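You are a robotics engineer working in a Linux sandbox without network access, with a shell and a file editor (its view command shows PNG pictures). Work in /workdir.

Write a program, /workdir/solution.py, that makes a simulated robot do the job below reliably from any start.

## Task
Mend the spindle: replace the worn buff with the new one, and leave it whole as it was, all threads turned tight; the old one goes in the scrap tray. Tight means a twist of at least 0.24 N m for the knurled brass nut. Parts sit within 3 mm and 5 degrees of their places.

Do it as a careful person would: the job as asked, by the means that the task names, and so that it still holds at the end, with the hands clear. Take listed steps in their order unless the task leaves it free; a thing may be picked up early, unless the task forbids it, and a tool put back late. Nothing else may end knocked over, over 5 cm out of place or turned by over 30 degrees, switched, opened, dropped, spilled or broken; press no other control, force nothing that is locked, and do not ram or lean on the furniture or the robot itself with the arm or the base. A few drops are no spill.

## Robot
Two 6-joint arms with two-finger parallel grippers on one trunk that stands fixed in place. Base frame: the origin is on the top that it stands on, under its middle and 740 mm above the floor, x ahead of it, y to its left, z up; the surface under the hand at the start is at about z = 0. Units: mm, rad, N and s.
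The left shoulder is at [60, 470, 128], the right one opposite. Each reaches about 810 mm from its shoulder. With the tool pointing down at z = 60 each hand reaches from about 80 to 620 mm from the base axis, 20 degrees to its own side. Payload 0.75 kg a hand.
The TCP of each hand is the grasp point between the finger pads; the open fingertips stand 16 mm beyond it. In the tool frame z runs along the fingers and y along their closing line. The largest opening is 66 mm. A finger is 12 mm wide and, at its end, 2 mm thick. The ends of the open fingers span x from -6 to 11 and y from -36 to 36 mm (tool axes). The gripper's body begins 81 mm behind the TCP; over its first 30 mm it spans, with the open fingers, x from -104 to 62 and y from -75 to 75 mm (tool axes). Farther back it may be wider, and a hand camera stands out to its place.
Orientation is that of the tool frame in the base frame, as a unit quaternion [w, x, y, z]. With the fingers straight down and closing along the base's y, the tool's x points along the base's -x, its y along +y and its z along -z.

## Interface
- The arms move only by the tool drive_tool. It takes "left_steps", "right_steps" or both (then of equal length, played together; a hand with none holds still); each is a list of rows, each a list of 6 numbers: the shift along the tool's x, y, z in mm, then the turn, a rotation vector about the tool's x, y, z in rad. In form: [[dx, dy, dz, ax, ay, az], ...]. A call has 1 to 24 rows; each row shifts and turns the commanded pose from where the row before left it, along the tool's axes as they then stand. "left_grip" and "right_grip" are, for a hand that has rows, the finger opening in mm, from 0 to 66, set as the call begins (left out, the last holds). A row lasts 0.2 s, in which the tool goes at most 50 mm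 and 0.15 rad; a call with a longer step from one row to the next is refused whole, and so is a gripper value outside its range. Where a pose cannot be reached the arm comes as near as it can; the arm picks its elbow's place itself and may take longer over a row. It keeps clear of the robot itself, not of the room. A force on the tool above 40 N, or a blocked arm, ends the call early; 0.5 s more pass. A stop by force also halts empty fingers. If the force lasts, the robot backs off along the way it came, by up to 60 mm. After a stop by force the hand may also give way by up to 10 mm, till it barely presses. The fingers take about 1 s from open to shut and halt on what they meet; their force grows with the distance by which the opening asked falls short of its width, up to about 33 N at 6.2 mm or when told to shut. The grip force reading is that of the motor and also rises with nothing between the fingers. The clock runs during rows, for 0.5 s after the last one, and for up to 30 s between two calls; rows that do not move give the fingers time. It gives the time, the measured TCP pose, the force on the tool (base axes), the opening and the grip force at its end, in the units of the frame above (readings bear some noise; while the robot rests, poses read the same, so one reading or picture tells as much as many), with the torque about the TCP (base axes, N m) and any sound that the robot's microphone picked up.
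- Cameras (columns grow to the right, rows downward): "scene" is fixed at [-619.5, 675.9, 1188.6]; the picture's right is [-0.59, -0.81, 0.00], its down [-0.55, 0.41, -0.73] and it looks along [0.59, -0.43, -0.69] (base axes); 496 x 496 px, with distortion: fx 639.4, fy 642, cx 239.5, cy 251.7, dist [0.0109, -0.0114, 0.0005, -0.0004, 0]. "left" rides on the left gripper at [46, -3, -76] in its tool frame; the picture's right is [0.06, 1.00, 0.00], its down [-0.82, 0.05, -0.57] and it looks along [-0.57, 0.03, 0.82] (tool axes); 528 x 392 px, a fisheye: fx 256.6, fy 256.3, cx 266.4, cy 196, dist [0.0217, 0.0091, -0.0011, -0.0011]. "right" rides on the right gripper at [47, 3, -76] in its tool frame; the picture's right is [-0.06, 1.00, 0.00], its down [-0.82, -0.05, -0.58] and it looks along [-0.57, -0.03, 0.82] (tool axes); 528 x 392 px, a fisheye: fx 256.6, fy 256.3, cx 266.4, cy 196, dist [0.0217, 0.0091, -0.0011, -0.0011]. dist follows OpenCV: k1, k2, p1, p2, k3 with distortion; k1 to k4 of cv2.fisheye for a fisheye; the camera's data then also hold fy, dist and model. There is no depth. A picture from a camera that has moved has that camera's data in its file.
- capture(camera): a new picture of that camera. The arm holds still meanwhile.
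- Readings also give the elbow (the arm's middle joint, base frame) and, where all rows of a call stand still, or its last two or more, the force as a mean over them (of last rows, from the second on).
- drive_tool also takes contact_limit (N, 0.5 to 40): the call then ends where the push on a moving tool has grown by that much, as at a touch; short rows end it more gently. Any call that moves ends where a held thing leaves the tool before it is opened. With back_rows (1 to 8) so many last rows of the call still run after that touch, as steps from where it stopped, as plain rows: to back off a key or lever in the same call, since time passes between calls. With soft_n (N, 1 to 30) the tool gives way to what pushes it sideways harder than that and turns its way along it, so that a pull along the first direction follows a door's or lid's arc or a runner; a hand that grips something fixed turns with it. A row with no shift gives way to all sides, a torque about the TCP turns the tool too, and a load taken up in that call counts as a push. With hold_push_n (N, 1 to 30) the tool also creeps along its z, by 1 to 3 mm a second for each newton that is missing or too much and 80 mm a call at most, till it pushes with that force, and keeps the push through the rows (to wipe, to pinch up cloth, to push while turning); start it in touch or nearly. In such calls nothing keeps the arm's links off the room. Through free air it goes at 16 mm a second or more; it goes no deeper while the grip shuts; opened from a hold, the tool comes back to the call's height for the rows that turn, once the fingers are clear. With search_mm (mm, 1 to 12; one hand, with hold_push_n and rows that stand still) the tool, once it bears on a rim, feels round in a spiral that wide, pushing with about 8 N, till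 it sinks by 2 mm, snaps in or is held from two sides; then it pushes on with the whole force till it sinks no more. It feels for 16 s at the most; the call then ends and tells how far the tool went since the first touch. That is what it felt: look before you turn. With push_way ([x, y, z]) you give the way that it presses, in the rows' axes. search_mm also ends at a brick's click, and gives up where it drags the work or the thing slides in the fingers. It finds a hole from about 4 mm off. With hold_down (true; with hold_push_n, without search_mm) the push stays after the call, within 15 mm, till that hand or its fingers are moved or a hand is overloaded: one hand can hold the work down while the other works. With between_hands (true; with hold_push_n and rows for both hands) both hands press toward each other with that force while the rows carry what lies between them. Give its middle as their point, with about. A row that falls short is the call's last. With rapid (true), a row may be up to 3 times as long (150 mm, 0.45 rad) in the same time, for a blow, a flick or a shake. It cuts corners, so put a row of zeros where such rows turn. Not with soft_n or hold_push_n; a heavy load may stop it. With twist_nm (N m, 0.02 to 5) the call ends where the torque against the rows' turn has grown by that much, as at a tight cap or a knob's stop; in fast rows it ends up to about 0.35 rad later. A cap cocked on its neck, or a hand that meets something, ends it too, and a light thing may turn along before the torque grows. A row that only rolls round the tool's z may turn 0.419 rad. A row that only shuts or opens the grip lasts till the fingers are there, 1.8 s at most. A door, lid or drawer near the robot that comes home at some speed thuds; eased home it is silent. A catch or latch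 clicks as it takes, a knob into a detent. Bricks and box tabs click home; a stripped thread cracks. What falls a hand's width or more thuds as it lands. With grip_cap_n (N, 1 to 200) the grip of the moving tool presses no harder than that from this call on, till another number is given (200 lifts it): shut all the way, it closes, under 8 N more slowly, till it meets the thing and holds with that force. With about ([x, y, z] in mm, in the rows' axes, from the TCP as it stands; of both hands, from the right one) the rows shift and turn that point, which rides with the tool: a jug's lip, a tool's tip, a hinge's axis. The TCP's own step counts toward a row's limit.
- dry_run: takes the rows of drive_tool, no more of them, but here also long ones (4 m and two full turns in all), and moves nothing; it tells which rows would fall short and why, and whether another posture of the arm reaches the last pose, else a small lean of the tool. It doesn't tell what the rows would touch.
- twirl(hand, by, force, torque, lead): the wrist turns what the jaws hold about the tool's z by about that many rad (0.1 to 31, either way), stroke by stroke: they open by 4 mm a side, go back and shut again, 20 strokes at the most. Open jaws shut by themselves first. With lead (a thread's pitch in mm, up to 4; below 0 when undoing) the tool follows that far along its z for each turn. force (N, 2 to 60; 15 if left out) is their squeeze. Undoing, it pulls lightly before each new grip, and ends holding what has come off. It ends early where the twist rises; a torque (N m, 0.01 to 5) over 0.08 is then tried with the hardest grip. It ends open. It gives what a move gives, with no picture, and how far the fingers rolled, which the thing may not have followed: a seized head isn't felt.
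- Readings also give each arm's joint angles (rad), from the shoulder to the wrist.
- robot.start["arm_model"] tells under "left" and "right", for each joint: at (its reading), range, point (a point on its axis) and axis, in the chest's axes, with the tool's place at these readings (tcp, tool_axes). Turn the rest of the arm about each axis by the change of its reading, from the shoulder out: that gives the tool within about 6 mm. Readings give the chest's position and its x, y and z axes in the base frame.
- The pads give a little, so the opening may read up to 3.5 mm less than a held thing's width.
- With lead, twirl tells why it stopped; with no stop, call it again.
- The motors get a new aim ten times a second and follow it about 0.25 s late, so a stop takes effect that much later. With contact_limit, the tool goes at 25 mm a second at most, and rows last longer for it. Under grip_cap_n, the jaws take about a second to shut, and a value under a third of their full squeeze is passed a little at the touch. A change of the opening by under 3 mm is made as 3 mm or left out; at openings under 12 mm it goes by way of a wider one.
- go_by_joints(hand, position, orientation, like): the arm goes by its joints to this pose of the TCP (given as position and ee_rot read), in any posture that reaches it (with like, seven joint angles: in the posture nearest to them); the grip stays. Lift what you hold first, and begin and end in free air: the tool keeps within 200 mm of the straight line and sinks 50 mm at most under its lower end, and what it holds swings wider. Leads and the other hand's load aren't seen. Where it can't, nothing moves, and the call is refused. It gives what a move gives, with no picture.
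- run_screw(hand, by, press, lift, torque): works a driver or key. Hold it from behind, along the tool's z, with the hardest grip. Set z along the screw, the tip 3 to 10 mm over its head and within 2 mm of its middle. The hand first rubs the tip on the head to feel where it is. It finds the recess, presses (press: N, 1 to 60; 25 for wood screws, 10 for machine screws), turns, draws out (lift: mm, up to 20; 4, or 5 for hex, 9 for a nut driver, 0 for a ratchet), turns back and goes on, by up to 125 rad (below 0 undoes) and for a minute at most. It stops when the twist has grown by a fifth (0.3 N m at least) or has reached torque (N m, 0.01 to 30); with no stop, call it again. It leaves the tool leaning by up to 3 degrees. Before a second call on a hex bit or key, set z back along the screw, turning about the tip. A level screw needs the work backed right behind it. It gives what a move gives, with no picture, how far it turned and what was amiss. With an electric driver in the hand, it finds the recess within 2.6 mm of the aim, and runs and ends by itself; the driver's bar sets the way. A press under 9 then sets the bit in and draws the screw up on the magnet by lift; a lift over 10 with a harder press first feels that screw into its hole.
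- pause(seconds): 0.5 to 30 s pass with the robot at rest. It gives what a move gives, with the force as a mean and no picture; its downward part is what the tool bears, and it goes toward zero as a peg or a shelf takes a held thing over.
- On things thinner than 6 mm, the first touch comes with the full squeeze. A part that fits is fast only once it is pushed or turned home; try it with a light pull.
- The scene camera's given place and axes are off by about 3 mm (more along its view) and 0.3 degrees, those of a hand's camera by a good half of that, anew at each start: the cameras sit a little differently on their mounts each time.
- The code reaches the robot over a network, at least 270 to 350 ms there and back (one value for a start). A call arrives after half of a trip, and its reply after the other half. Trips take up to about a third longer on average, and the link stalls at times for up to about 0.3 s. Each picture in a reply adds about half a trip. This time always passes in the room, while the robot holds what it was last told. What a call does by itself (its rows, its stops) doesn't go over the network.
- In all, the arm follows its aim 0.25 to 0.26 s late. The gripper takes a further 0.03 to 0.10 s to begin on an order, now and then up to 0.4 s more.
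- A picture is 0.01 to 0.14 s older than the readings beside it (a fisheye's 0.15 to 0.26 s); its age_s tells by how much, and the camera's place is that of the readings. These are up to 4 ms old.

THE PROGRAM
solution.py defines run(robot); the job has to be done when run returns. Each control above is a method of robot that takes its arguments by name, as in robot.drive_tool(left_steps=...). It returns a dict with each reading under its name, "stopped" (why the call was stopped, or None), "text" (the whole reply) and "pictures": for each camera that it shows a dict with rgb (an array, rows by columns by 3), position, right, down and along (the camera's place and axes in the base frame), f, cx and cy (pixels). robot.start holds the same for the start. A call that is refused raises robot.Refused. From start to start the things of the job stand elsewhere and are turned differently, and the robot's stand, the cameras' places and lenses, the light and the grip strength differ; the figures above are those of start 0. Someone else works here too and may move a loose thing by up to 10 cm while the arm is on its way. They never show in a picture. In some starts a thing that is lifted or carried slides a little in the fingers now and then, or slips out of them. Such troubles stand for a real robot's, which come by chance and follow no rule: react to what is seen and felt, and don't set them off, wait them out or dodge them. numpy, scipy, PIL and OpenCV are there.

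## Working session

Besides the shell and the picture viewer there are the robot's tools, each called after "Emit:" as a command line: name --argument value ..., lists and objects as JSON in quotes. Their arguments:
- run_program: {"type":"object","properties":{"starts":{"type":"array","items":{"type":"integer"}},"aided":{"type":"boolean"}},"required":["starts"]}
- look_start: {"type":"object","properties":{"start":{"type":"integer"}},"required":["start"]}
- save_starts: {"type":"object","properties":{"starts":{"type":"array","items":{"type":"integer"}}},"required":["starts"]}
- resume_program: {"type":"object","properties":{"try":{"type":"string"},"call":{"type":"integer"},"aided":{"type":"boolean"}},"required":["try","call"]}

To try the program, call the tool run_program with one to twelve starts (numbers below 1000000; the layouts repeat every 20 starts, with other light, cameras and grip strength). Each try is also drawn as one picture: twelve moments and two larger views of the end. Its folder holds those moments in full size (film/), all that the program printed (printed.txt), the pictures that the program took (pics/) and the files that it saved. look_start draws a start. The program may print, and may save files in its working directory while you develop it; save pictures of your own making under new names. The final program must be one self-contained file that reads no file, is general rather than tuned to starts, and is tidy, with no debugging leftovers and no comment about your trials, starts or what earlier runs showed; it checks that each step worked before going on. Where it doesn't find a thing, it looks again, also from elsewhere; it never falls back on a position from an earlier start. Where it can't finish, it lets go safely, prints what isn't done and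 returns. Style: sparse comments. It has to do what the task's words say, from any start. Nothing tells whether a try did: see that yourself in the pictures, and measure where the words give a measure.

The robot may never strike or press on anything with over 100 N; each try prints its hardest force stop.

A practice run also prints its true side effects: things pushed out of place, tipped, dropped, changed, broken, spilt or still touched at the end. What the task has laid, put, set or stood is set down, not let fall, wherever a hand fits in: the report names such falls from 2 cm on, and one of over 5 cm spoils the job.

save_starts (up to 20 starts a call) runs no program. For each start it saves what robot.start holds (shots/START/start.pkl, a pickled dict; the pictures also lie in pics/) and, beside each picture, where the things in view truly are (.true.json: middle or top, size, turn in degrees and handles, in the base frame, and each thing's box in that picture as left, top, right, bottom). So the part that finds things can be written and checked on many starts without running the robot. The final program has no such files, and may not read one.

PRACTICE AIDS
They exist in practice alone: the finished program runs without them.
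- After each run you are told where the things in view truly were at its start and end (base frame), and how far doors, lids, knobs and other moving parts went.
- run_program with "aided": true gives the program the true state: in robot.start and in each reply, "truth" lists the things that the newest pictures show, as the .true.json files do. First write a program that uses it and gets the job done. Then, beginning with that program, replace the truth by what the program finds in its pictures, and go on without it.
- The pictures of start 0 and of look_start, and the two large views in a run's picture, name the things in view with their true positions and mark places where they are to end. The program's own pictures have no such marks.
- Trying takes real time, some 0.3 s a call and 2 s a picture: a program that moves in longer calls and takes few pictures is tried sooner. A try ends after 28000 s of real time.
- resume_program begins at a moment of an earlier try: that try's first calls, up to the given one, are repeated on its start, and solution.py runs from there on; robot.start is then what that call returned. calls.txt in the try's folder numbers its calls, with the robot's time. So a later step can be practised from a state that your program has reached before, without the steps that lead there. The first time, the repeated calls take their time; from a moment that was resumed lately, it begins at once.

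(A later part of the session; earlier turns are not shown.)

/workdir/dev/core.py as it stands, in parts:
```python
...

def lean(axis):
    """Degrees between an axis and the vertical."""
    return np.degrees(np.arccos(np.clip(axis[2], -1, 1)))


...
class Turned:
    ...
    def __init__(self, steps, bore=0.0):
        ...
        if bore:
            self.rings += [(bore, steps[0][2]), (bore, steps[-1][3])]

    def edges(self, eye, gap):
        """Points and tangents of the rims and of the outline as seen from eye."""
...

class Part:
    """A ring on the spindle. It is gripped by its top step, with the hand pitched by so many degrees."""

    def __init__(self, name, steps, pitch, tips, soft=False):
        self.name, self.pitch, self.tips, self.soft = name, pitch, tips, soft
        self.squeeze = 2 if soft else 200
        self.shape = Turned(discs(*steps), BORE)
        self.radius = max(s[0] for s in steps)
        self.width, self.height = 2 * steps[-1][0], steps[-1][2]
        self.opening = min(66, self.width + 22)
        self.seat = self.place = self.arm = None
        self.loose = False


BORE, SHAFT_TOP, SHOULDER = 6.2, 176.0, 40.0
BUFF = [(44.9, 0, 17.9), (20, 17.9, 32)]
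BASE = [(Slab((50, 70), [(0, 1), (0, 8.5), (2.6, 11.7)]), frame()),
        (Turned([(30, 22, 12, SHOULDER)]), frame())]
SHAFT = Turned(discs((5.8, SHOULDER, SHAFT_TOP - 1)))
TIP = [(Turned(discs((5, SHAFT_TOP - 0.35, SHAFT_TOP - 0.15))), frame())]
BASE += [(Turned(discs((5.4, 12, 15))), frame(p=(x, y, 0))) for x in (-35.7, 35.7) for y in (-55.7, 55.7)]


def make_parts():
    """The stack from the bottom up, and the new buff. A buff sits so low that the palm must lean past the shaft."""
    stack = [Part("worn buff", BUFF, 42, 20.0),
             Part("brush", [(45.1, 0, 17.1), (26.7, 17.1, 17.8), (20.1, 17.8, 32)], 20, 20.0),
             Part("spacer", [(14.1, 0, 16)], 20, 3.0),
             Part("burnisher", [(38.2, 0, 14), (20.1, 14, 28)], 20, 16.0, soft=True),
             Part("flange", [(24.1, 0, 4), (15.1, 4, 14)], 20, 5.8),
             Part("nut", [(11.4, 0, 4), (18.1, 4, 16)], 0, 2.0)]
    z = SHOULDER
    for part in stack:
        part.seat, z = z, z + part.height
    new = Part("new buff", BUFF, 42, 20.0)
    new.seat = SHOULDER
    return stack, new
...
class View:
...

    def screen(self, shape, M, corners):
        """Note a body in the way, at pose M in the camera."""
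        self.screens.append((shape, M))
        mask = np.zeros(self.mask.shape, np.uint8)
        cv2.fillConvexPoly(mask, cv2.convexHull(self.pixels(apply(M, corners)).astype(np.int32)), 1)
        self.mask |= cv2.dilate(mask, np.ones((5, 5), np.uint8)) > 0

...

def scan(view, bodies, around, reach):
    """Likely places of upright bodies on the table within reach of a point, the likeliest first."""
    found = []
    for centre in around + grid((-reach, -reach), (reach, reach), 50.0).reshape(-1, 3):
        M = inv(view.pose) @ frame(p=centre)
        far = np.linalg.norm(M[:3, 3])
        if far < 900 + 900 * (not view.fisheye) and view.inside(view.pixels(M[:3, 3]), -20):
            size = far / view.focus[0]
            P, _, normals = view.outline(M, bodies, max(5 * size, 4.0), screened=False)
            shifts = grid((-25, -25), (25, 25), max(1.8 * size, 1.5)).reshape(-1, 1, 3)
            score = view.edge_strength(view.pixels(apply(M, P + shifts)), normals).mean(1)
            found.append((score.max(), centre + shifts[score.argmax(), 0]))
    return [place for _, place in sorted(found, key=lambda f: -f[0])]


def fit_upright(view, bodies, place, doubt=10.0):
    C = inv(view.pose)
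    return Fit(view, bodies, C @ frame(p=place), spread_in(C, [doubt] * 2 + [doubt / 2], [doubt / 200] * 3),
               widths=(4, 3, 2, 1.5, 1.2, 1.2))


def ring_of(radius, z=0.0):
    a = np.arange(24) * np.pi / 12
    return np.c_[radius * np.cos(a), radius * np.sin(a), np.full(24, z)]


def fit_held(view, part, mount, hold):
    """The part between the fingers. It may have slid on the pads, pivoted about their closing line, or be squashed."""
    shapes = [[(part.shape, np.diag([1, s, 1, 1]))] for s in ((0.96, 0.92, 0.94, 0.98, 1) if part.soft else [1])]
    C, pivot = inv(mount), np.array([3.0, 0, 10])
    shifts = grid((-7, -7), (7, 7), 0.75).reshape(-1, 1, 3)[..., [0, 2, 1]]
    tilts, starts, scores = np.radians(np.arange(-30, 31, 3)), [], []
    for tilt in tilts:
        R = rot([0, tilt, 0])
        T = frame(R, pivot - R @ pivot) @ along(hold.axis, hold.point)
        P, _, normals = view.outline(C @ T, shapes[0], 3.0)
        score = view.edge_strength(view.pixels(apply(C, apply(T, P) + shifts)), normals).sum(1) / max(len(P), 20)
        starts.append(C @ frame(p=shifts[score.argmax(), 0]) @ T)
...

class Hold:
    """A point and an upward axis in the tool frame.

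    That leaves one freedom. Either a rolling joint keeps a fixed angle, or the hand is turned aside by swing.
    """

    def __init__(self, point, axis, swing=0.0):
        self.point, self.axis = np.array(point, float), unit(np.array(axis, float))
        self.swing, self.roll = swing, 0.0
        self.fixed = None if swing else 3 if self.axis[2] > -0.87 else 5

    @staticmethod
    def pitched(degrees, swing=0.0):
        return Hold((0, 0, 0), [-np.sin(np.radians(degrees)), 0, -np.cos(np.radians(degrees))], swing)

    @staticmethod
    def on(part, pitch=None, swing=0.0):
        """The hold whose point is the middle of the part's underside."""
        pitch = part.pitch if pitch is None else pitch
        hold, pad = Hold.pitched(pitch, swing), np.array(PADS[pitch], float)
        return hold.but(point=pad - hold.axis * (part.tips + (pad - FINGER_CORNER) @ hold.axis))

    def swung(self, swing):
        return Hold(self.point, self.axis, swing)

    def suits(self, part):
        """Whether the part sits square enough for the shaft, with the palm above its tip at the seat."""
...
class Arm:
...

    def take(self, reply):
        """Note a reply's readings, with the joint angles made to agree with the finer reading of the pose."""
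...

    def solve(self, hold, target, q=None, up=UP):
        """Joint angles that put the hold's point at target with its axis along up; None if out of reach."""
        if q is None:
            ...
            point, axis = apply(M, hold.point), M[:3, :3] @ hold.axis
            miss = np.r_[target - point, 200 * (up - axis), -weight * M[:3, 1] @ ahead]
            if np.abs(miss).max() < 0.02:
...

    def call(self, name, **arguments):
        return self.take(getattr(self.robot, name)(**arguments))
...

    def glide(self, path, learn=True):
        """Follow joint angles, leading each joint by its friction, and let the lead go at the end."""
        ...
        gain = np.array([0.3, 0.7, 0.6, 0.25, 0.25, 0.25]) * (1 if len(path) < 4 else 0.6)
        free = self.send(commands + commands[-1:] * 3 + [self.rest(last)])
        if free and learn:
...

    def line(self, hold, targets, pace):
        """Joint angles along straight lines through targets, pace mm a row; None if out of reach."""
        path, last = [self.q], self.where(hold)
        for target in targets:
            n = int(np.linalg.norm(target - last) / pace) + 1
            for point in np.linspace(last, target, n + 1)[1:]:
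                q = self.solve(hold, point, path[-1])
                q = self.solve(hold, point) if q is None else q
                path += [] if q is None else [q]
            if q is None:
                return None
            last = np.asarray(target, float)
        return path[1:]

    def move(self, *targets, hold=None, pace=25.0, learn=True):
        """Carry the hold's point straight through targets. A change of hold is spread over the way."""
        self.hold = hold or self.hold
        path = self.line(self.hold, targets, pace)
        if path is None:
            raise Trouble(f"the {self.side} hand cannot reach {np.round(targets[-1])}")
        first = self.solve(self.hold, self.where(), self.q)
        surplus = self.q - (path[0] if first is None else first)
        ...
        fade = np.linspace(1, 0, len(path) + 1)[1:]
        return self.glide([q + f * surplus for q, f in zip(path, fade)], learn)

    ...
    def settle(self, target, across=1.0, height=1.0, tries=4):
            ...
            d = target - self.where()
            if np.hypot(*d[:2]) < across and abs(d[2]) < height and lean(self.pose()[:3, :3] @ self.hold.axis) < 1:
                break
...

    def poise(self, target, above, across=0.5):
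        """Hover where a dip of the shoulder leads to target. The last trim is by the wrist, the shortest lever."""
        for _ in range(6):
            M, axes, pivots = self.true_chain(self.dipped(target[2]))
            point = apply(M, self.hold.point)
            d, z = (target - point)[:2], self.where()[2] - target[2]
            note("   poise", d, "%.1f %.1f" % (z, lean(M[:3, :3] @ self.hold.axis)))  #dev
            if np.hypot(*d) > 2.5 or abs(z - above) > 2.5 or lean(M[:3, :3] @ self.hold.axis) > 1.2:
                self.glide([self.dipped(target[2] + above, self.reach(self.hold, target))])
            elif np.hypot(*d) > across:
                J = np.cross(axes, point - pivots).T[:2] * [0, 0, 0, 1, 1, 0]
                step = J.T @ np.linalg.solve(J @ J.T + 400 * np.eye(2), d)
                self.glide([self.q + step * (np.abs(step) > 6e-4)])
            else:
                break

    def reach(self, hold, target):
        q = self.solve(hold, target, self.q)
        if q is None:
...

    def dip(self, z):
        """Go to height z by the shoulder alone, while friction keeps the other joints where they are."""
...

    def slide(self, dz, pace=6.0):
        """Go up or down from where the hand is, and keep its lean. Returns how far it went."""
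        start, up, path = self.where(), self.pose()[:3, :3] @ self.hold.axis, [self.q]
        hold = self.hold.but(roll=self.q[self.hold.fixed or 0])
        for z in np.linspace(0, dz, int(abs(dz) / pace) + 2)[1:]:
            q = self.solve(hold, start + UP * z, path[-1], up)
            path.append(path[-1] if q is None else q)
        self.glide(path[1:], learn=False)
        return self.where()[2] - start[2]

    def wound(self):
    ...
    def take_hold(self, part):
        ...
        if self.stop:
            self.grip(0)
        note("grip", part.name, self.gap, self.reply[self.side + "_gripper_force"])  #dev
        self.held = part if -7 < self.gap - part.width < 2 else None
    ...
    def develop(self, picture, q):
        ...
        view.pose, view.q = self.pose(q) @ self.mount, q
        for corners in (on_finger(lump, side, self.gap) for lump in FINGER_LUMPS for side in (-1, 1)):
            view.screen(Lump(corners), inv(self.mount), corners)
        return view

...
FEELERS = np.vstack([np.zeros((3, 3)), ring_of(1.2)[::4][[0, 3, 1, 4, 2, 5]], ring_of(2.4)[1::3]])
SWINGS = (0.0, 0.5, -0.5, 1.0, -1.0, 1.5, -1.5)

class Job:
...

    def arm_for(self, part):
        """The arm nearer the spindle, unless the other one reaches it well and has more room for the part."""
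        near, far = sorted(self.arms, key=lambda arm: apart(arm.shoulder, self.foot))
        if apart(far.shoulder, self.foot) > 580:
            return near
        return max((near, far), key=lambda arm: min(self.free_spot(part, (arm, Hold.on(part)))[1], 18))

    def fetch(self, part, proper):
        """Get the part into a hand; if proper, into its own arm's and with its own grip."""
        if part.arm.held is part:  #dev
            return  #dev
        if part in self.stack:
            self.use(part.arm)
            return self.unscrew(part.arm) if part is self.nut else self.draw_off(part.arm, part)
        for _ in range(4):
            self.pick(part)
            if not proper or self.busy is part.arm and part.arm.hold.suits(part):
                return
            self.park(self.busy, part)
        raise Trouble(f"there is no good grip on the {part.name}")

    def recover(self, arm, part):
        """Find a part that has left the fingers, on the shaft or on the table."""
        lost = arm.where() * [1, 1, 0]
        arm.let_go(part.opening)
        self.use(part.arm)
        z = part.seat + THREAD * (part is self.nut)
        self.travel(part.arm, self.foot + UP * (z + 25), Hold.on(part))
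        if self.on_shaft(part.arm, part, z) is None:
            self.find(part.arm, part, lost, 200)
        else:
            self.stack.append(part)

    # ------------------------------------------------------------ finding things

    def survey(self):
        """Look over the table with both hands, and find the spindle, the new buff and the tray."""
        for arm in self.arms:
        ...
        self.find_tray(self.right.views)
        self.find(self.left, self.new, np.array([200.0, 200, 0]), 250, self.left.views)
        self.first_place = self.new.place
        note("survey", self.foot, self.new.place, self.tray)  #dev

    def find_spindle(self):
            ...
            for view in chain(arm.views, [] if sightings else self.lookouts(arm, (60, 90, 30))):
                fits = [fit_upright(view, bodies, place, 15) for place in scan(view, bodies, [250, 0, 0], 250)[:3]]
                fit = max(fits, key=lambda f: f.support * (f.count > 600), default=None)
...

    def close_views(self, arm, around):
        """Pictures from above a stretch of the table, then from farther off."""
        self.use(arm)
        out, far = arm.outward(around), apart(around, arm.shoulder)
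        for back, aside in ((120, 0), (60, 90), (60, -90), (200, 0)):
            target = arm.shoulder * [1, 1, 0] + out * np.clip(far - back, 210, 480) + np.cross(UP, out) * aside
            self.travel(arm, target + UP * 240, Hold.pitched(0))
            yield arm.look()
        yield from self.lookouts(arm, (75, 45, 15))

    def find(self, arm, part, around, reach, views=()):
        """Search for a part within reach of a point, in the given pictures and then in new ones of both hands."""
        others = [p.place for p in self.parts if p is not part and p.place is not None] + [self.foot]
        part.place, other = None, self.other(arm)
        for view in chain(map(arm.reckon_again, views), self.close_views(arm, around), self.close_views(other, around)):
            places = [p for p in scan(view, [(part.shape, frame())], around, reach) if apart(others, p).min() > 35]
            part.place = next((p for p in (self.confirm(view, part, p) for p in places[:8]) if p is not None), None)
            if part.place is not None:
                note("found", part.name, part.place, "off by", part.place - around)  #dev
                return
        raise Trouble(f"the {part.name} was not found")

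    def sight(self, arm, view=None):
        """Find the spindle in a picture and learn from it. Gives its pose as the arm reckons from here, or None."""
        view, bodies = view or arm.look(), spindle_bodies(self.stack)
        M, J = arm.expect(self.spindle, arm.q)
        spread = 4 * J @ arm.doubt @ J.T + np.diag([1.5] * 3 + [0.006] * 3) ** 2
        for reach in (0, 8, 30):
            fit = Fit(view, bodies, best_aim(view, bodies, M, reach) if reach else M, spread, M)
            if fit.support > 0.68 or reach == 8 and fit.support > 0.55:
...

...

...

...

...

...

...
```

```bash
cd /workdir && cp -r src src_026 && python3 - <<'E'
import sys; sys.path.insert(0,'dev')
from sub import *
# ---- base
sub(A,'''def lean(axis):
    """Degrees between an axis and the vertical."""
    return np.degrees(np.arccos(np.clip(axis[2], -1, 1)))
''','''def lean(axis, up=UP):
    """Degrees between an axis and the direction up."""
    return np.degrees(np.arccos(np.clip(axis @ up, -1, 1)))


def ring_of(radius, z=0.0):
    a = np.arange(24) * np.pi / 12
    return np.c_[radius * np.cos(a), radius * np.sin(a), np.full(24, z)]
''')
swap(C,'def ring_of(','def fit_held(','')
sub(A,'''            self.rings += [(bore, steps[0][2]), (bore, steps[-1][3])]
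''','''            self.rings += [(bore, steps[0][2]), (bore, steps[-1][3])]
        self.corners = np.vstack([ring_of(r, z) for r, z in self.rings])
''')
# ---- parts
swap(B,'class Part:','BORE, SHAFT_TOP','''class Part:
    """A ring on the spindle. It is gripped by its top step, with the hand pitched by so many degrees.

    The fingertips stop tips mm above its underside. On the table, place is the middle of that underside.
    """

    def __init__(self, name, steps, pitch, tips, soft=False):
        self.name, self.steps, self.pitch, self.tips, self.soft = name, steps, pitch, tips, soft
        self.squeeze = 2 if soft else 200
        self.shape = Turned(discs(*steps), BORE)
        self.radius = max(s[0] for s in steps)
        self.width, self.height = 2 * steps[-1][0], steps[-1][2]
        self.opening = min(66, self.width + 22)
        self.seat = self.place = self.arm = None
        self.up, self.loose, self.aside = UP, False, 0.0

    def overturned(self):
        """The part as it is gripped when it lies upside down; a wide one between its bore and its rim."""
        steps = [(r, self.height - z1, self.height - z0) for r, z0, z1 in self.steps[::-1]]
        twin = Part(self.name, steps, 0, 4.0)
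        twin.place, twin.up, twin.arm = self.place + self.up * self.height, -self.up, self.arm
        twin.width, twin.opening = 2 * self.radius, min(66, 2 * self.radius + 18)
        if twin.width > 60:
            twin.tips, twin.width, twin.opening = self.height - 3.5, self.radius - 3, self.radius + 4
            twin.aside = twin.opening / 2 + 1.5
        return twin

    def postures(self):
        """How it may rest with its middle above the origin: flat, on its rim or propped up."""
        ring = ring_of(1.0)
        ups = np.vstack([UP, -UP, ring[::2], unit(ring[::4] + 3 * UP), unit(ring[::4] - 3 * UP)])
        poses = [along(up, -up * self.height / 2) for up in ups]
        return [frame(p=-UP * apply(M, self.shape.corners)[:, 2].min()) @ M for M in poses]


''')
# ---- vision
sub(C,'''    def screen(self, shape, M, corners):
        """Note a body in the way, at pose M in the camera."""
        self.screens.append((shape, M))
        mask = np.zeros(self.mask.shape, np.uint8)
        cv2.fillConvexPoly(mask, cv2.convexHull(self.pixels(apply(M, corners)).astype(np.int32)), 1)
''','''    def screen(self, shape, M):
        """Note a body in the way, at pose M in the camera."""
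        self.screens.append((shape, M))
        mask = np.zeros(self.mask.shape, np.uint8)
        cv2.fillConvexPoly(mask, cv2.convexHull(self.pixels(apply(M, shape.corners)).astype(np.int32)), 1)
''')
swap(C,'def scan(','def fit_held(','''def scan(view, bodies, around, reach):
    """Scores and likely places of bodies on the table within reach of a point, the likeliest first."""
    found = []
    for centre in around + grid((-reach, -reach), (reach, reach), 50.0).reshape(-1, 3):
        M = inv(view.pose) @ frame(p=centre)
        far = np.linalg.norm(M[:3, 3])
        if far < 900 and view.inside(view.pixels(M[:3, 3]), -20):
            size = far / view.focus[0]
            P, _, normals = view.outline(M, bodies, max(5 * size, 4.0), screened=False)
            shifts = grid((-25, -25), (25, 25), max(1.8 * size, 1.5)).reshape(-1, 1, 3)
            score = view.edge_strength(view.pixels(apply(M, P + shifts)), normals).mean(1)
            found.append((score.max(), centre + shifts[score.argmax(), 0]))
    return sorted(found, key=lambda f: -f[0])


def fit_resting(view, bodies, pose, doubt=10.0, tilt=0.05):
    C = inv(view.pose)
    return Fit(view, bodies, C @ pose, spread_in(C, [doubt] * 2 + [doubt / 2], [tilt] * 3), widths=(4, 3, 2, 1.5, 1.2, 1.2))


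def fit_fallen(view, part, around, reach, allowed):
    """The best fit of a part that may lie in any way on the allowed cells, or None."""
    postures, fits = part.postures(), []
    spots = [found for M in postures[:14:2] + postures[1:2] for found in scan(view, [(part.shape, M)], around, reach)]
    spots = [place for _, place in sorted(spots, key=lambda f: -f[0]) if at_cells(allowed, place)]
    spots = [place for k, place in enumerate(spots[:40]) if not k or apart(spots[:k], place).min() > 25][:4]
    for spot in spots:
        for M in postures:
            for _, place in scan(view, [(part.shape, M)], spot, 0):
                fits.append(fit_resting(view, [(part.shape, frame())], frame(p=place) @ M, 12, 0.15))
    fits = [f for f in fits if f.count > 3 * part.radius
            and -12 < apply(view.pose @ f.pose, part.shape.corners)[:, 2].min() < 36]
    note("   fallen", *["%.2f/%d %s" % (f.support, f.count, np.r_[(view.pose @ f.pose)[:3, 3], lean((view.pose @ f.pose)[:3, 2])].round()) for f in sorted(fits, key=lambda f: -f.support)[:30:5]])  #dev
    return max(fits, key=lambda f: f.support, default=None)


''')
# ---- hold and arm
swap(D,'class Hold:','    def suits(','''class Hold:
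    """A point and an axis in the tool frame, and the direction up in which that axis is to point.

    That leaves one freedom. Either a rolling joint keeps a fixed angle, or the hand is turned aside by swing.
    """

    def __init__(self, point, axis, swing=0.0):
        self.point, self.axis, self.up = np.array(point, float), unit(np.array(axis, float)), UP
        self.swing, self.roll = swing, 0.0
        self.fixed = None if swing else 3 if self.axis[2] > -0.87 else 5

    @staticmethod
    def pitched(degrees, swing=0.0):
        return Hold((0, 0, 0), [-np.sin(np.radians(degrees)), 0, -np.cos(np.radians(degrees))], swing)

    @staticmethod
    def on(part, pitch=None, swing=0.0):
        """The hold whose point is the middle of the part's underside."""
        pitch = part.pitch if pitch is None else pitch
        hold, pad = Hold.pitched(pitch, swing), np.array((4.3, part.aside, 0) if part.aside else PADS[pitch], float)
        return hold.but(point=pad - hold.axis * (part.tips + (pad - FINGER_CORNER) @ hold.axis))

    def swung(self, swing):
        return Hold(self.point, self.axis, swing)

''')
sub(D,'''    def solve(self, hold, target, q=None, up=UP):
        """Joint angles that put the hold's point at target with its axis along up; None if out of reach."""''',
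'''    def solve(self, hold, target, q=None):
        """Joint angles that put the hold's point at target; None if out of reach."""''')
sub(D,"200 * (up - axis)","200 * (hold.up - axis)")
sub(D,'''    def call(self, name''','''    def reach(self, hold, target, q):
        """Joint angles near q for target. At the end of its reach, the hand leans a little."""
        for lean_in in (0, 0.015, 0.03, 0.06, 0.12):
            leaning = hold.but(up=unit(hold.up - lean_in * self.outward(target)))
            for guess in (q, None):
                found = self.solve(leaning, target, guess)
                if found is not None:
                    return found
        return None

    def call(self, name''')
sub(D,'''    def glide(self, path, learn=True):''','''    def glide(self, path, learn=True, **options):''')
sub(D,"commands[-1:] * 3 + [self.rest(last)])","commands[-1:] * 3 + [self.rest(last)], **options)")
swap(D,'''    def line(self''','''        first = self.solve(''','''    def line(self, hold, targets, pace):
        """Joint angles along straight lines through targets, pace mm a row."""
        path, last = [self.q], self.where(hold)
        for target in targets:
            n = int(np.linalg.norm(target - last) / pace) + 1
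            for point in np.linspace(last, target, n + 1)[1:]:
                q = self.reach(hold, point, path[-1])
                path += [] if q is None else [q]
            if q is None:
                raise Trouble(f"the {self.side} hand cannot reach {np.round(target)}")
            last = np.asarray(target, float)
        return path[1:]

    def move(self, *targets, hold=None, pace=25.0, **options):
        """Carry the hold's point straight through targets. A change of hold is spread over the way."""
        path = self.line(hold or self.hold, targets, pace)
        self.hold = hold or self.hold
''')
sub(D,"zip(path, fade)], learn)","zip(path, fade)], **options)")
sub(D,"lean(self.pose()[:3, :3] @ self.hold.axis) < 1:","self.tilt() < 1:")
sub(D,'''    def take(self, reply):''','''    def tilt(self, q=None):
        return lean(self.pose(q)[:3, :3] @ self.hold.axis, self.hold.up)

    def take(self, reply):''')
swap(D,'''    def poise(self''','''    def dip(self''','''    def poise(self, target, above, across=0.5):
        """Hover where a dip of the shoulder leads to target. The last trim is by the wrist, the shortest lever."""
        for _ in range(6):
            q = self.dipped(target[2])
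            M, axes, pivots = self.true_chain(q)
            point = apply(M, self.hold.point)
            d, z = (target - point)[:2], self.where()[2] - target[2]
            note("   poise", d, "%.1f %.1f" % (z, self.tilt(q)))  #dev
            if np.hypot(*d) > 2.5 or abs(z - above) > 2.5 or self.tilt(q) > 1.2:
                self.glide([self.dipped(target[2] + above, self.line(self.hold, [target], 50)[-1])])
            elif np.hypot(*d) > across:
                J = np.cross(axes, point - pivots).T[:2] * [0, 0, 0, 1, 1, 0]
                step = J.T @ np.linalg.solve(J @ J.T + 400 * np.eye(2), d)
                self.glide([self.q + step * (np.abs(step) > 6e-4)])
            else:
                break

''')
sub(D,'''        start, up, path = self.where(), self.pose()[:3, :3] @ self.hold.axis, [self.q]
        hold = self.hold.but(roll=self.q[self.hold.fixed or 0])
        for z in np.linspace(0, dz, int(abs(dz) / pace) + 2)[1:]:
            q = self.solve(hold, start + UP * z, path[-1], up)
            path.append(path[-1] if q is None else q)
        self.glide(path[1:], learn=False)
        return self.where()[2] - start[2]
''','''        hold = self.hold.but(roll=self.q[self.hold.fixed or 0], up=self.pose()[:3, :3] @ self.hold.axis)
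        start = self.where()
        self.glide(self.line(hold, [start + UP * dz], pace), learn=False, **options)
        return self.where()[2] - start[2]
''')
sub(D,"def slide(self, dz, pace=6.0):","def slide(self, dz, pace=6.0, **options):")
sub(D,'''        for corners in (on_finger(lump, side, self.gap) for lump in FINGER_LUMPS for side in (-1, 1)):
            view.screen(Lump(corners), inv(self.mount), corners)
''','''        for corners in (on_finger(lump, side, self.gap) for lump in FINGER_LUMPS for side in (-1, 1)):
            view.screen(Lump(corners), inv(self.mount))
''')
sub(D,'''            self.grip(0)
        note("grip"''','''            self.grip(0)
        note("grip"''')
# ---- job
swap(J,'''    def arm_for(self''','''    # ------------------------------------------------------------ finding things''','''    def arm_for(self, part):
        """The arm nearer the spindle, unless the other one reaches it well and has more room for the part."""
        near, far = sorted(self.arms, key=lambda arm: apart(arm.shoulder, self.foot))
        if far.solve(Hold.on(part), self.foot + UP * CARRY + 20 * far.outward(self.foot)) is None:
            return near
        return max((near, far), key=lambda arm: min(self.free_spot(part, (arm, Hold.on(part)))[1], 18))

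    def fetch(self, part, proper):
        """Get the part into a hand; if proper, into its own arm's and with its own grip."""
        if part.arm.held is part:  #dev
            return  #dev
        if part in self.stack:
            self.use(part.arm)
            return self.unscrew(part.arm) if part is self.nut else self.draw_off(part.arm, part)
        for _ in range(10):
            take = self.pick if part.up[2] > 0.5 else self.turn_over if part.up[2] < -0.5 else self.topple
            if not take(part):
                self.find(self.busy, part, part.place, 150, [self.busy.look()])
            elif not proper or self.busy is part.arm and part.arm.hold.suits(part):
                return
            else:
                self.park(self.busy, part)
        raise Trouble(f"there is no good grip on the {part.name}")

    def recover(self, arm, part):
        """Find a part that has left the fingers, on the shaft or on the table."""
        lost = arm.where() * [1, 1, 0]
        arm.let_go(part.opening)
        if part.seat == SHOULDER + sum(p.height for p in self.stack) and apart(lost, self.foot) < 180:
            z = part.seat + THREAD * (part is self.nut)
            self.use(part.arm)
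            self.travel(part.arm, self.foot + UP * max(z + 25, SHAFT_TOP - 70), Hold.on(part))
            if self.on_shaft(part.arm, part, z) is not None:
                return self.stack.append(part)
        self.find(self.busy, part, lost, 300)

''')
sub(J,'''        self.find(self.left, self.new, np.array([200.0, 200, 0]), 250, self.left.views)
        self.first_place = self.new.place
''','''        self.find_new_buff()
''')
sub(J,"fits = [fit_upright(view, bodies, place, 15) for place in scan(view, bodies, [250, 0, 0], 250)[:3]]",
"fits = [fit_resting(view, bodies, frame(p=p), 15, 0.075) for _, p in scan(view, bodies, [250, 0, 0], 250)[:3]]")
swap(J,'''    def close_views(self''','''    def sight(self''','''    def close_views(self, arm, around):
        """Pictures from above a stretch of the table, then from farther off."""
        out, far = arm.outward(around), apart(around, arm.shoulder)
        for back, aside in ((120, 0), (60, 90), (60, -90), (200, 0)):
            target = arm.shoulder * [1, 1, 0] + out * np.clip(far - back, 210, 440) + np.cross(UP, out) * aside
            self.use(arm)
            self.travel(arm, target + UP * 240, Hold.pitched(0))
            yield arm.look()
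        yield from self.lookouts(arm, (75, 45, 15))

    def find_new_buff(self):
        """It stands apart from the spindle, with bare table about it."""
        part, bodies = self.new, [(self.new.shape, frame())]
        more = chain(self.lookouts(self.left, (60, 30, 0, 90, -20)), self.lookouts(self.right, (75, 45, 15)))
        for view in chain(map(self.left.reckon_again, self.left.views), more):
            for _, place in [f for f in scan(view, bodies, [200, 150, 0], 300) if apart(f[1], self.foot) > 60][:8]:
                part.place = self.first_place = self.confirm(view, part, place)
                if part.place is not None and view.share(bare_wood(view), part.place + ring_of(part.radius + 20)) > 0.4:
                    return
        raise Trouble("the new buff was not found")

    def find(self, arm, part, around, reach, views=()):
        """Search for a part within reach of a point, however it lies, and make sure of it from close above."""
        around, part.place = around * [1, 1, 0], None
        for view in chain(views, self.close_views(arm, around), self.close_views(self.other(arm), around)):
            M = self.search(view, part, around, reach)
            if M is not None:
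                part.place, part.up = apply(M, UP * part.height / 2) * [1, 1, 0], UP
                if self.approach(part, max(2 * part.radius - part.tips + 15, 45)):
                    M = self.search(self.busy.look(), part, part.place, 0)
                    if M is not None:
                        part.place, part.up = M[:3, 3], M[:3, 2] if lean(M[:3, 2]) > 5 else UP
                        note("found", part.name, part.place, "lean %.0f" % lean(part.up), "off by", part.place - around)  #dev
                        return
        part.place = None
        raise Trouble(f"the {part.name} was not found")

    def search(self, view, part, around, reach):
        """The pose of the part, if the picture shows it among the other things; else None."""
        known = [(p, p.place) for p in self.parts if p is not part and p.place is not None]
        for other, place in known + [(p, self.foot + UP * p.seat) for p in self.stack]:
            if apart(place, around) > 12:
                view.screen(other.shape, inv(view.pose) @ frame(p=place))
        fit = fit_fallen(view, part, around, reach, self.heights(self.arms, part) < 36)
        fit and snap("x", view, [(part.shape, frame())], fit.pose)  #dev
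        return view.pose @ fit.pose if fit and fit.support > 0.6 else None

''')
swap(J,'''    def confirm(self''','''    def check_hold(self''','''    def confirm(self, view, part, place, doubt=10.0):
        """Where the part rests, if it does so about at place; else None."""
        fit = fit_resting(view, [(part.shape, frame())], along(part.up, place), doubt, doubt / 200)
        M = view.pose @ fit.pose
        note("confirm", part.name, "%.2f/%d" % (fit.support, fit.count), M[:3, 3] - place, "z %.1f tilt %.1f" % (M[2, 3], lean(M[:3, 2]))) if fit.support > 0.4 or doubt < 10 else 0  #dev
        snap("t", view, [(part.shape, frame())], fit.pose)  #dev
        return M[:3, 3] if fit.support > 0.6 and fit.count > 3 * part.radius and lean(M[:3, 2], part.up) < 8 else None

    def spot(self, arm, part):
        """Look from close by whether a part is still about at its place, and note just where."""
        view, bodies = arm.look(), [(part.shape, frame())]
        place = self.confirm(view, part, part.place, 5)
        if place is None:
            aimed = view.pose @ best_aim(view, bodies, inv(view.pose) @ along(part.up, part.place), 30)
            place = self.confirm(view, part, aimed[:3, 3], 8)
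        if place is not None:
            part.place = place
        return place is not None

    def view_past_load(self, arm, view=None):
        view = view or arm.look()
        if arm.held:
            view.screen(arm.held.shape, inv(arm.mount) @ along(arm.hold.axis, arm.hold.point))
        return view

''')
sub(J,'''        for middle, radius in [(self.foot, 110), (self.tray, 135)] + [(arm.shoulder, 200) for arm in self.arms]:
            heights[~bare & (apart(TABLE, middle) < radius)] = TRAY_RIM
        things = [(place, 50, TRAY_RIM) for place in self.clutter + [self.tray]] + [(self.foot, 8, SHAFT_TOP)]
        things += [(self.foot, p.radius, p.seat + p.height) for p in self.stack]
        things += [(p.place, p.radius, p.height) for p in self.parts if p is not part and p.place is not None]
''','''        low = [(arm.shoulder, 200, TRAY_RIM) for arm in self.arms] + [(self.tray, 135, TRAY_RIM), (self.foot, 110, 14)]
        for middle, radius, height in low:
            heights[~bare & (apart(TABLE, middle) < radius)] = height
        things = [(place, 50, TRAY_RIM) for place in self.clutter + [self.tray]]
        things += [(self.foot, 8, SHAFT_TOP), (self.foot, 28, SHOULDER)]
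        things += [(self.foot, p.radius, p.seat + p.height) for p in self.stack]
        things += [(p.place, p.radius, p.height) for p in self.others(part)]
''')
sub(J,'''    def heights(self, arms, part):''','''    def others(self, part):
        """The other parts that are off the spindle."""
        return [p for p in self.parts if p.name != part.name and p.place is not None]

    def heights(self, arms, part):''')
sub(J,"[(p, p.place) for p in self.parts if p is not part and p.place is not None]","[(p, p.place) for p in self.others(part)]")
sub(J,"part.radius - 45 for p in self.parts if p is not part and p.place is not None]","part.radius - 45 for p in self.others(part)]")
sub(J,"clear = distance_from(heights > max(d @ hold.axis - radius - 5, 0))","clear = distance_from(heights > max(places[..., 2].max(), 0) + max(d @ hold.axis - radius - 5, 3))")
swap(J,'''    def best_hold(self''','''    # ------------------------------------------------------------ getting about''','''    def best_hold(self, arm, part):
        """The way to grip a part on the table that has room and keeps nearest to the part's own; None if none has."""
        heights, ways = self.heights([arm], part), []
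        for pitch in [0] if part.aside else PADS:
            for swing in SWINGS:
                hold = Hold.on(part, pitch, swing).but(up=part.up)
                room = self.room(heights, arm, part, hold, part.place)
                awkward = 8 * abs(swing) + 4 * (pitch != part.pitch) + 6 * (pitch > 20 and (swing != 0) + (part.pitch <= 20))
                if room > -25:
                    ways.append((max(0, 8 - room) + awkward, len(ways), hold))
        for cost, _, hold in sorted(ways):
            if arm.can_take(hold, part.place + UP * CARRY, part.place + part.up * 45, part.place - UP * 5):
                note("way", arm.side, "%.0f deg" % (180 - lean(hold.axis)), hold.swing, "cost %.0f" % cost)  #dev
                return cost, hold
        return np.inf, None

''')
swap(J,'''    def rise(self''','''    def set_down(self''','''    def rise(self, arm):
        for _ in range(3):
            if arm.where()[2] < CARRY - 5:
                arm.move(np.r_[arm.where()[:2], CARRY])

    def travel(self, arm, target, hold=None):
        """Go to target: straight if it is near by, else up, across and down."""
        hold, here = hold or arm.hold, arm.where()
        high = max(target[2], here[2])
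        if apart(here, target) > 60 or hold.axis @ arm.hold.axis < 0.98 or hold.swing != arm.hold.swing:
            self.rise(arm)
            high = max(target[2], CARRY)
        for _ in range(3):
            if arm.move(np.r_[target[:2], high], hold=hold):
                break
        if high > target[2] + 1 and apart(arm.where(), target) < 25:
            arm.move(target)

    # ------------------------------------------------------------ on the table

    def approach(self, part, height):
        """Bring an open hand above a part: that of its own arm, unless that has no room. False if neither can."""
        ways = {}
        for arm in (part.arm, self.other(part.arm)):
            if not ways or ways[part.arm][0] > 20:
                self.use(arm)
                ways[arm] = self.best_hold(arm, part)
        arm = min(ways, key=lambda arm: ways[arm][0])
        if ways[arm][1] is not None:
            self.use(arm)
            self.travel(arm, part.place + part.up * height, ways[arm][1])
            arm.grip(part.opening)
        return ways[arm][1] is not None

    def pick(self, part):
        """Take a part from the table. False if it is not at its place or the grip fails."""
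        if not self.approach(part, 45):
            raise Trouble(f"neither hand can get at the {part.name}")
        arm = self.busy
        if not self.close_in(arm, part):
            return False
        if not arm.take_hold(part):
            arm.let_go(part.opening)
            arm.move(arm.where() + part.up * 45, pace=12)
            return False
        part.place, part.up = None, UP
        arm.move(arm.where() + arm.hold.up * 25, pace=8)
        arm.hold = arm.hold.but(up=UP)
        self.check_hold(arm)
        return True

    def close_in(self, arm, part):
        if not self.spot(arm, part):
            return False
        arm.move(part.place + part.up * (12 if part.aside else 18), pace=12)
        if not self.spot(arm, part):
            return False
        if part.aside:
            arm.poise(part.place + UP * 3, 5)
            arm.dip(part.place[2] - 1.5)
        else:
            arm.move(part.place, pace=8, contact_limit=20)
            arm.settle(part.place, 1.5, 1.0, 2)
        state(arm, part.place, "at")  #dev
        return True

    def topple(self, part):
        """Push a part that stands on its rim over onto its underside. It then has to be found again."""
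        arm, out = self.busy, unit(part.up * [1, 1, 0])
        touch = part.place + UP * 0.65 * part.radius
        start, end = touch + out * (part.height + 16), touch - out * (0.4 * part.radius + 8)
        arm.grip(0)
        arm.move(start + UP * 30, start, hold=arm.hold.but(point=FINGER_CORNER - [5, 0, 0]), pace=10)
        arm.settle(start, 2.5, 1.5)
        arm.move(end, end + UP * 60, pace=5, contact_limit=20)
        arm.grip(66)
        part.place = part.place - out * part.radius
        return False

    def turn_over(self, part):
        """Take up a part that lies upside down and pass it to the other hand, fingertips to fingertips."""
        twin = part.overturned()
        if not self.pick(twin):
            return False
        part.place, part.up = None, UP
        giver, taker = self.busy, self.other(self.busy)
        self.use(taker)
        try:
            self.pass_over(giver, taker, part)
        finally:
            for arm in (giver, taker):
                arm.move(arm.where() + arm.hold.up * 50)
                arm.hold = arm.hold.but(up=UP, roll=0.0)
                arm.stand_by()
        self.check_hold(taker)
        return True

    def pass_over(self, giver, taker, part):
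        up = unit(taker.shoulder - giver.shoulder)
        taker.stand_by()
        taker.grip(part.opening)
        giver.hold, taker.hold = giver.hold.swung(0).but(up=-up), Hold.on(part, 0).but(up=up)
        part.place, part.up = MEETING - up * part.height, up
        q = taker.solve(taker.hold, part.place + up * 60)
        closing = giver.pose(giver.solve(giver.hold, MEETING))[:3, 1]
        crossed = [giver.solve(giver.hold.but(roll=roll), MEETING) for roll in np.linspace(-1.6, 1.6, 17)]
        giver.swing(min(crossed, key=lambda p: abs(giver.pose(p)[:3, 1] @ taker.pose(q)[:3, 1])))
        giver.hold.roll = giver.q[5]
        taker.swing(q)
        for gap in (35, 15, 0):
            if not self.spot(taker, part, True):
                raise Trouble(f"the {part.name} is not seen in the other hand")
            taker.move(part.place + part.up * gap, hold=taker.hold.but(up=part.up), pace=8, contact_limit=20)
        taker.settle(part.place, 1.5, 1.5, 2)
        state(taker, part.place, "at")  #dev
        part.place, part.up = None, UP
        if not taker.take_hold(part):
            raise Trouble(f"the {part.name} could not be passed on")
        giver.let_go(giver.held.opening + 2)

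    def lower(self, arm, target):
        """Go down till the held part is at target or rests. Gives how far above target it stopped."""
        for depth in (0, 2, 2, 2):
            free = arm.move(target - UP * depth, pace=5, learn=False, contact_limit=20)
            state(arm, target, "lowered")  #dev
            if arm.where()[2] < target[2] + 3 or free and depth:
                break
        return arm.where()[2] - target[2]

''')
sub(J,'''    def spot(self, arm, part):''','''    def spot(self, arm, part, held=False):''')
sub(J,"SWINGS = (","MEETING = np.array([220.0, 0, 380])\nSWINGS = (")
sub(J,"arm.slide(-arm.where()[2])","arm.slide(-arm.where()[2], contact_limit=12)")
E
cat > dev/t22.py <<'E'
import sys; sys.path.insert(0,'/workdir/dev')
import rec, core, numpy as np
from core import *
j=rec.thaw('026_start23',82,None)
for meet in ([220,0,380],[250,0,380],[150,0,380],[300,0,400],[200,0,330]):
  for a,up in ((j.left,[0,1,0]),(j.right,[0,-1,0])):
    h=Hold.on(j.nut,0).but(up=np.array(up,float))
    for back in (0,60):
        q=a.solve(h,np.array(meet,float)+back*h.up)
        print(meet,a.side,back,None if q is None else (q.round(2),a.pose(q)[:3,0].round(2),a.true_chain(q)[2][2].round()))
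E
python3 dev/build.py; python3 dev/t22.py
```

```text
Traceback (most recent call last):
  File "/workdir/dev/t22.py", line 7, in <module>
    h=Hold.on(j.nut,0).but(up=np.array(up,float))
      ~~~~~~~^^^^^^^^^
  File "/workdir/dev/core.py", line 624, in on
    hold, pad = Hold.pitched(pitch, swing), np.array((4.3, part.aside, 0) if part.aside else PADS[pitch], float)
                                                                             ^^^^^^^^^^
AttributeError: 'Part' object has no attribute 'aside'
```

```bash
cd /workdir && ls && wc src/*.py
```

```text
dev
pics
runs
shots
solution.py
src
src_026
src_old1
start0
view
  196   973  6913 src/a_base.py
   98   749  4936 src/b_things.py
  292  2064 15216 src/c_vision.py
  386  2284 18806 src/d_arm.py
  731  4212 36256 src/e_job.py
 1703 10282 82127 total
```

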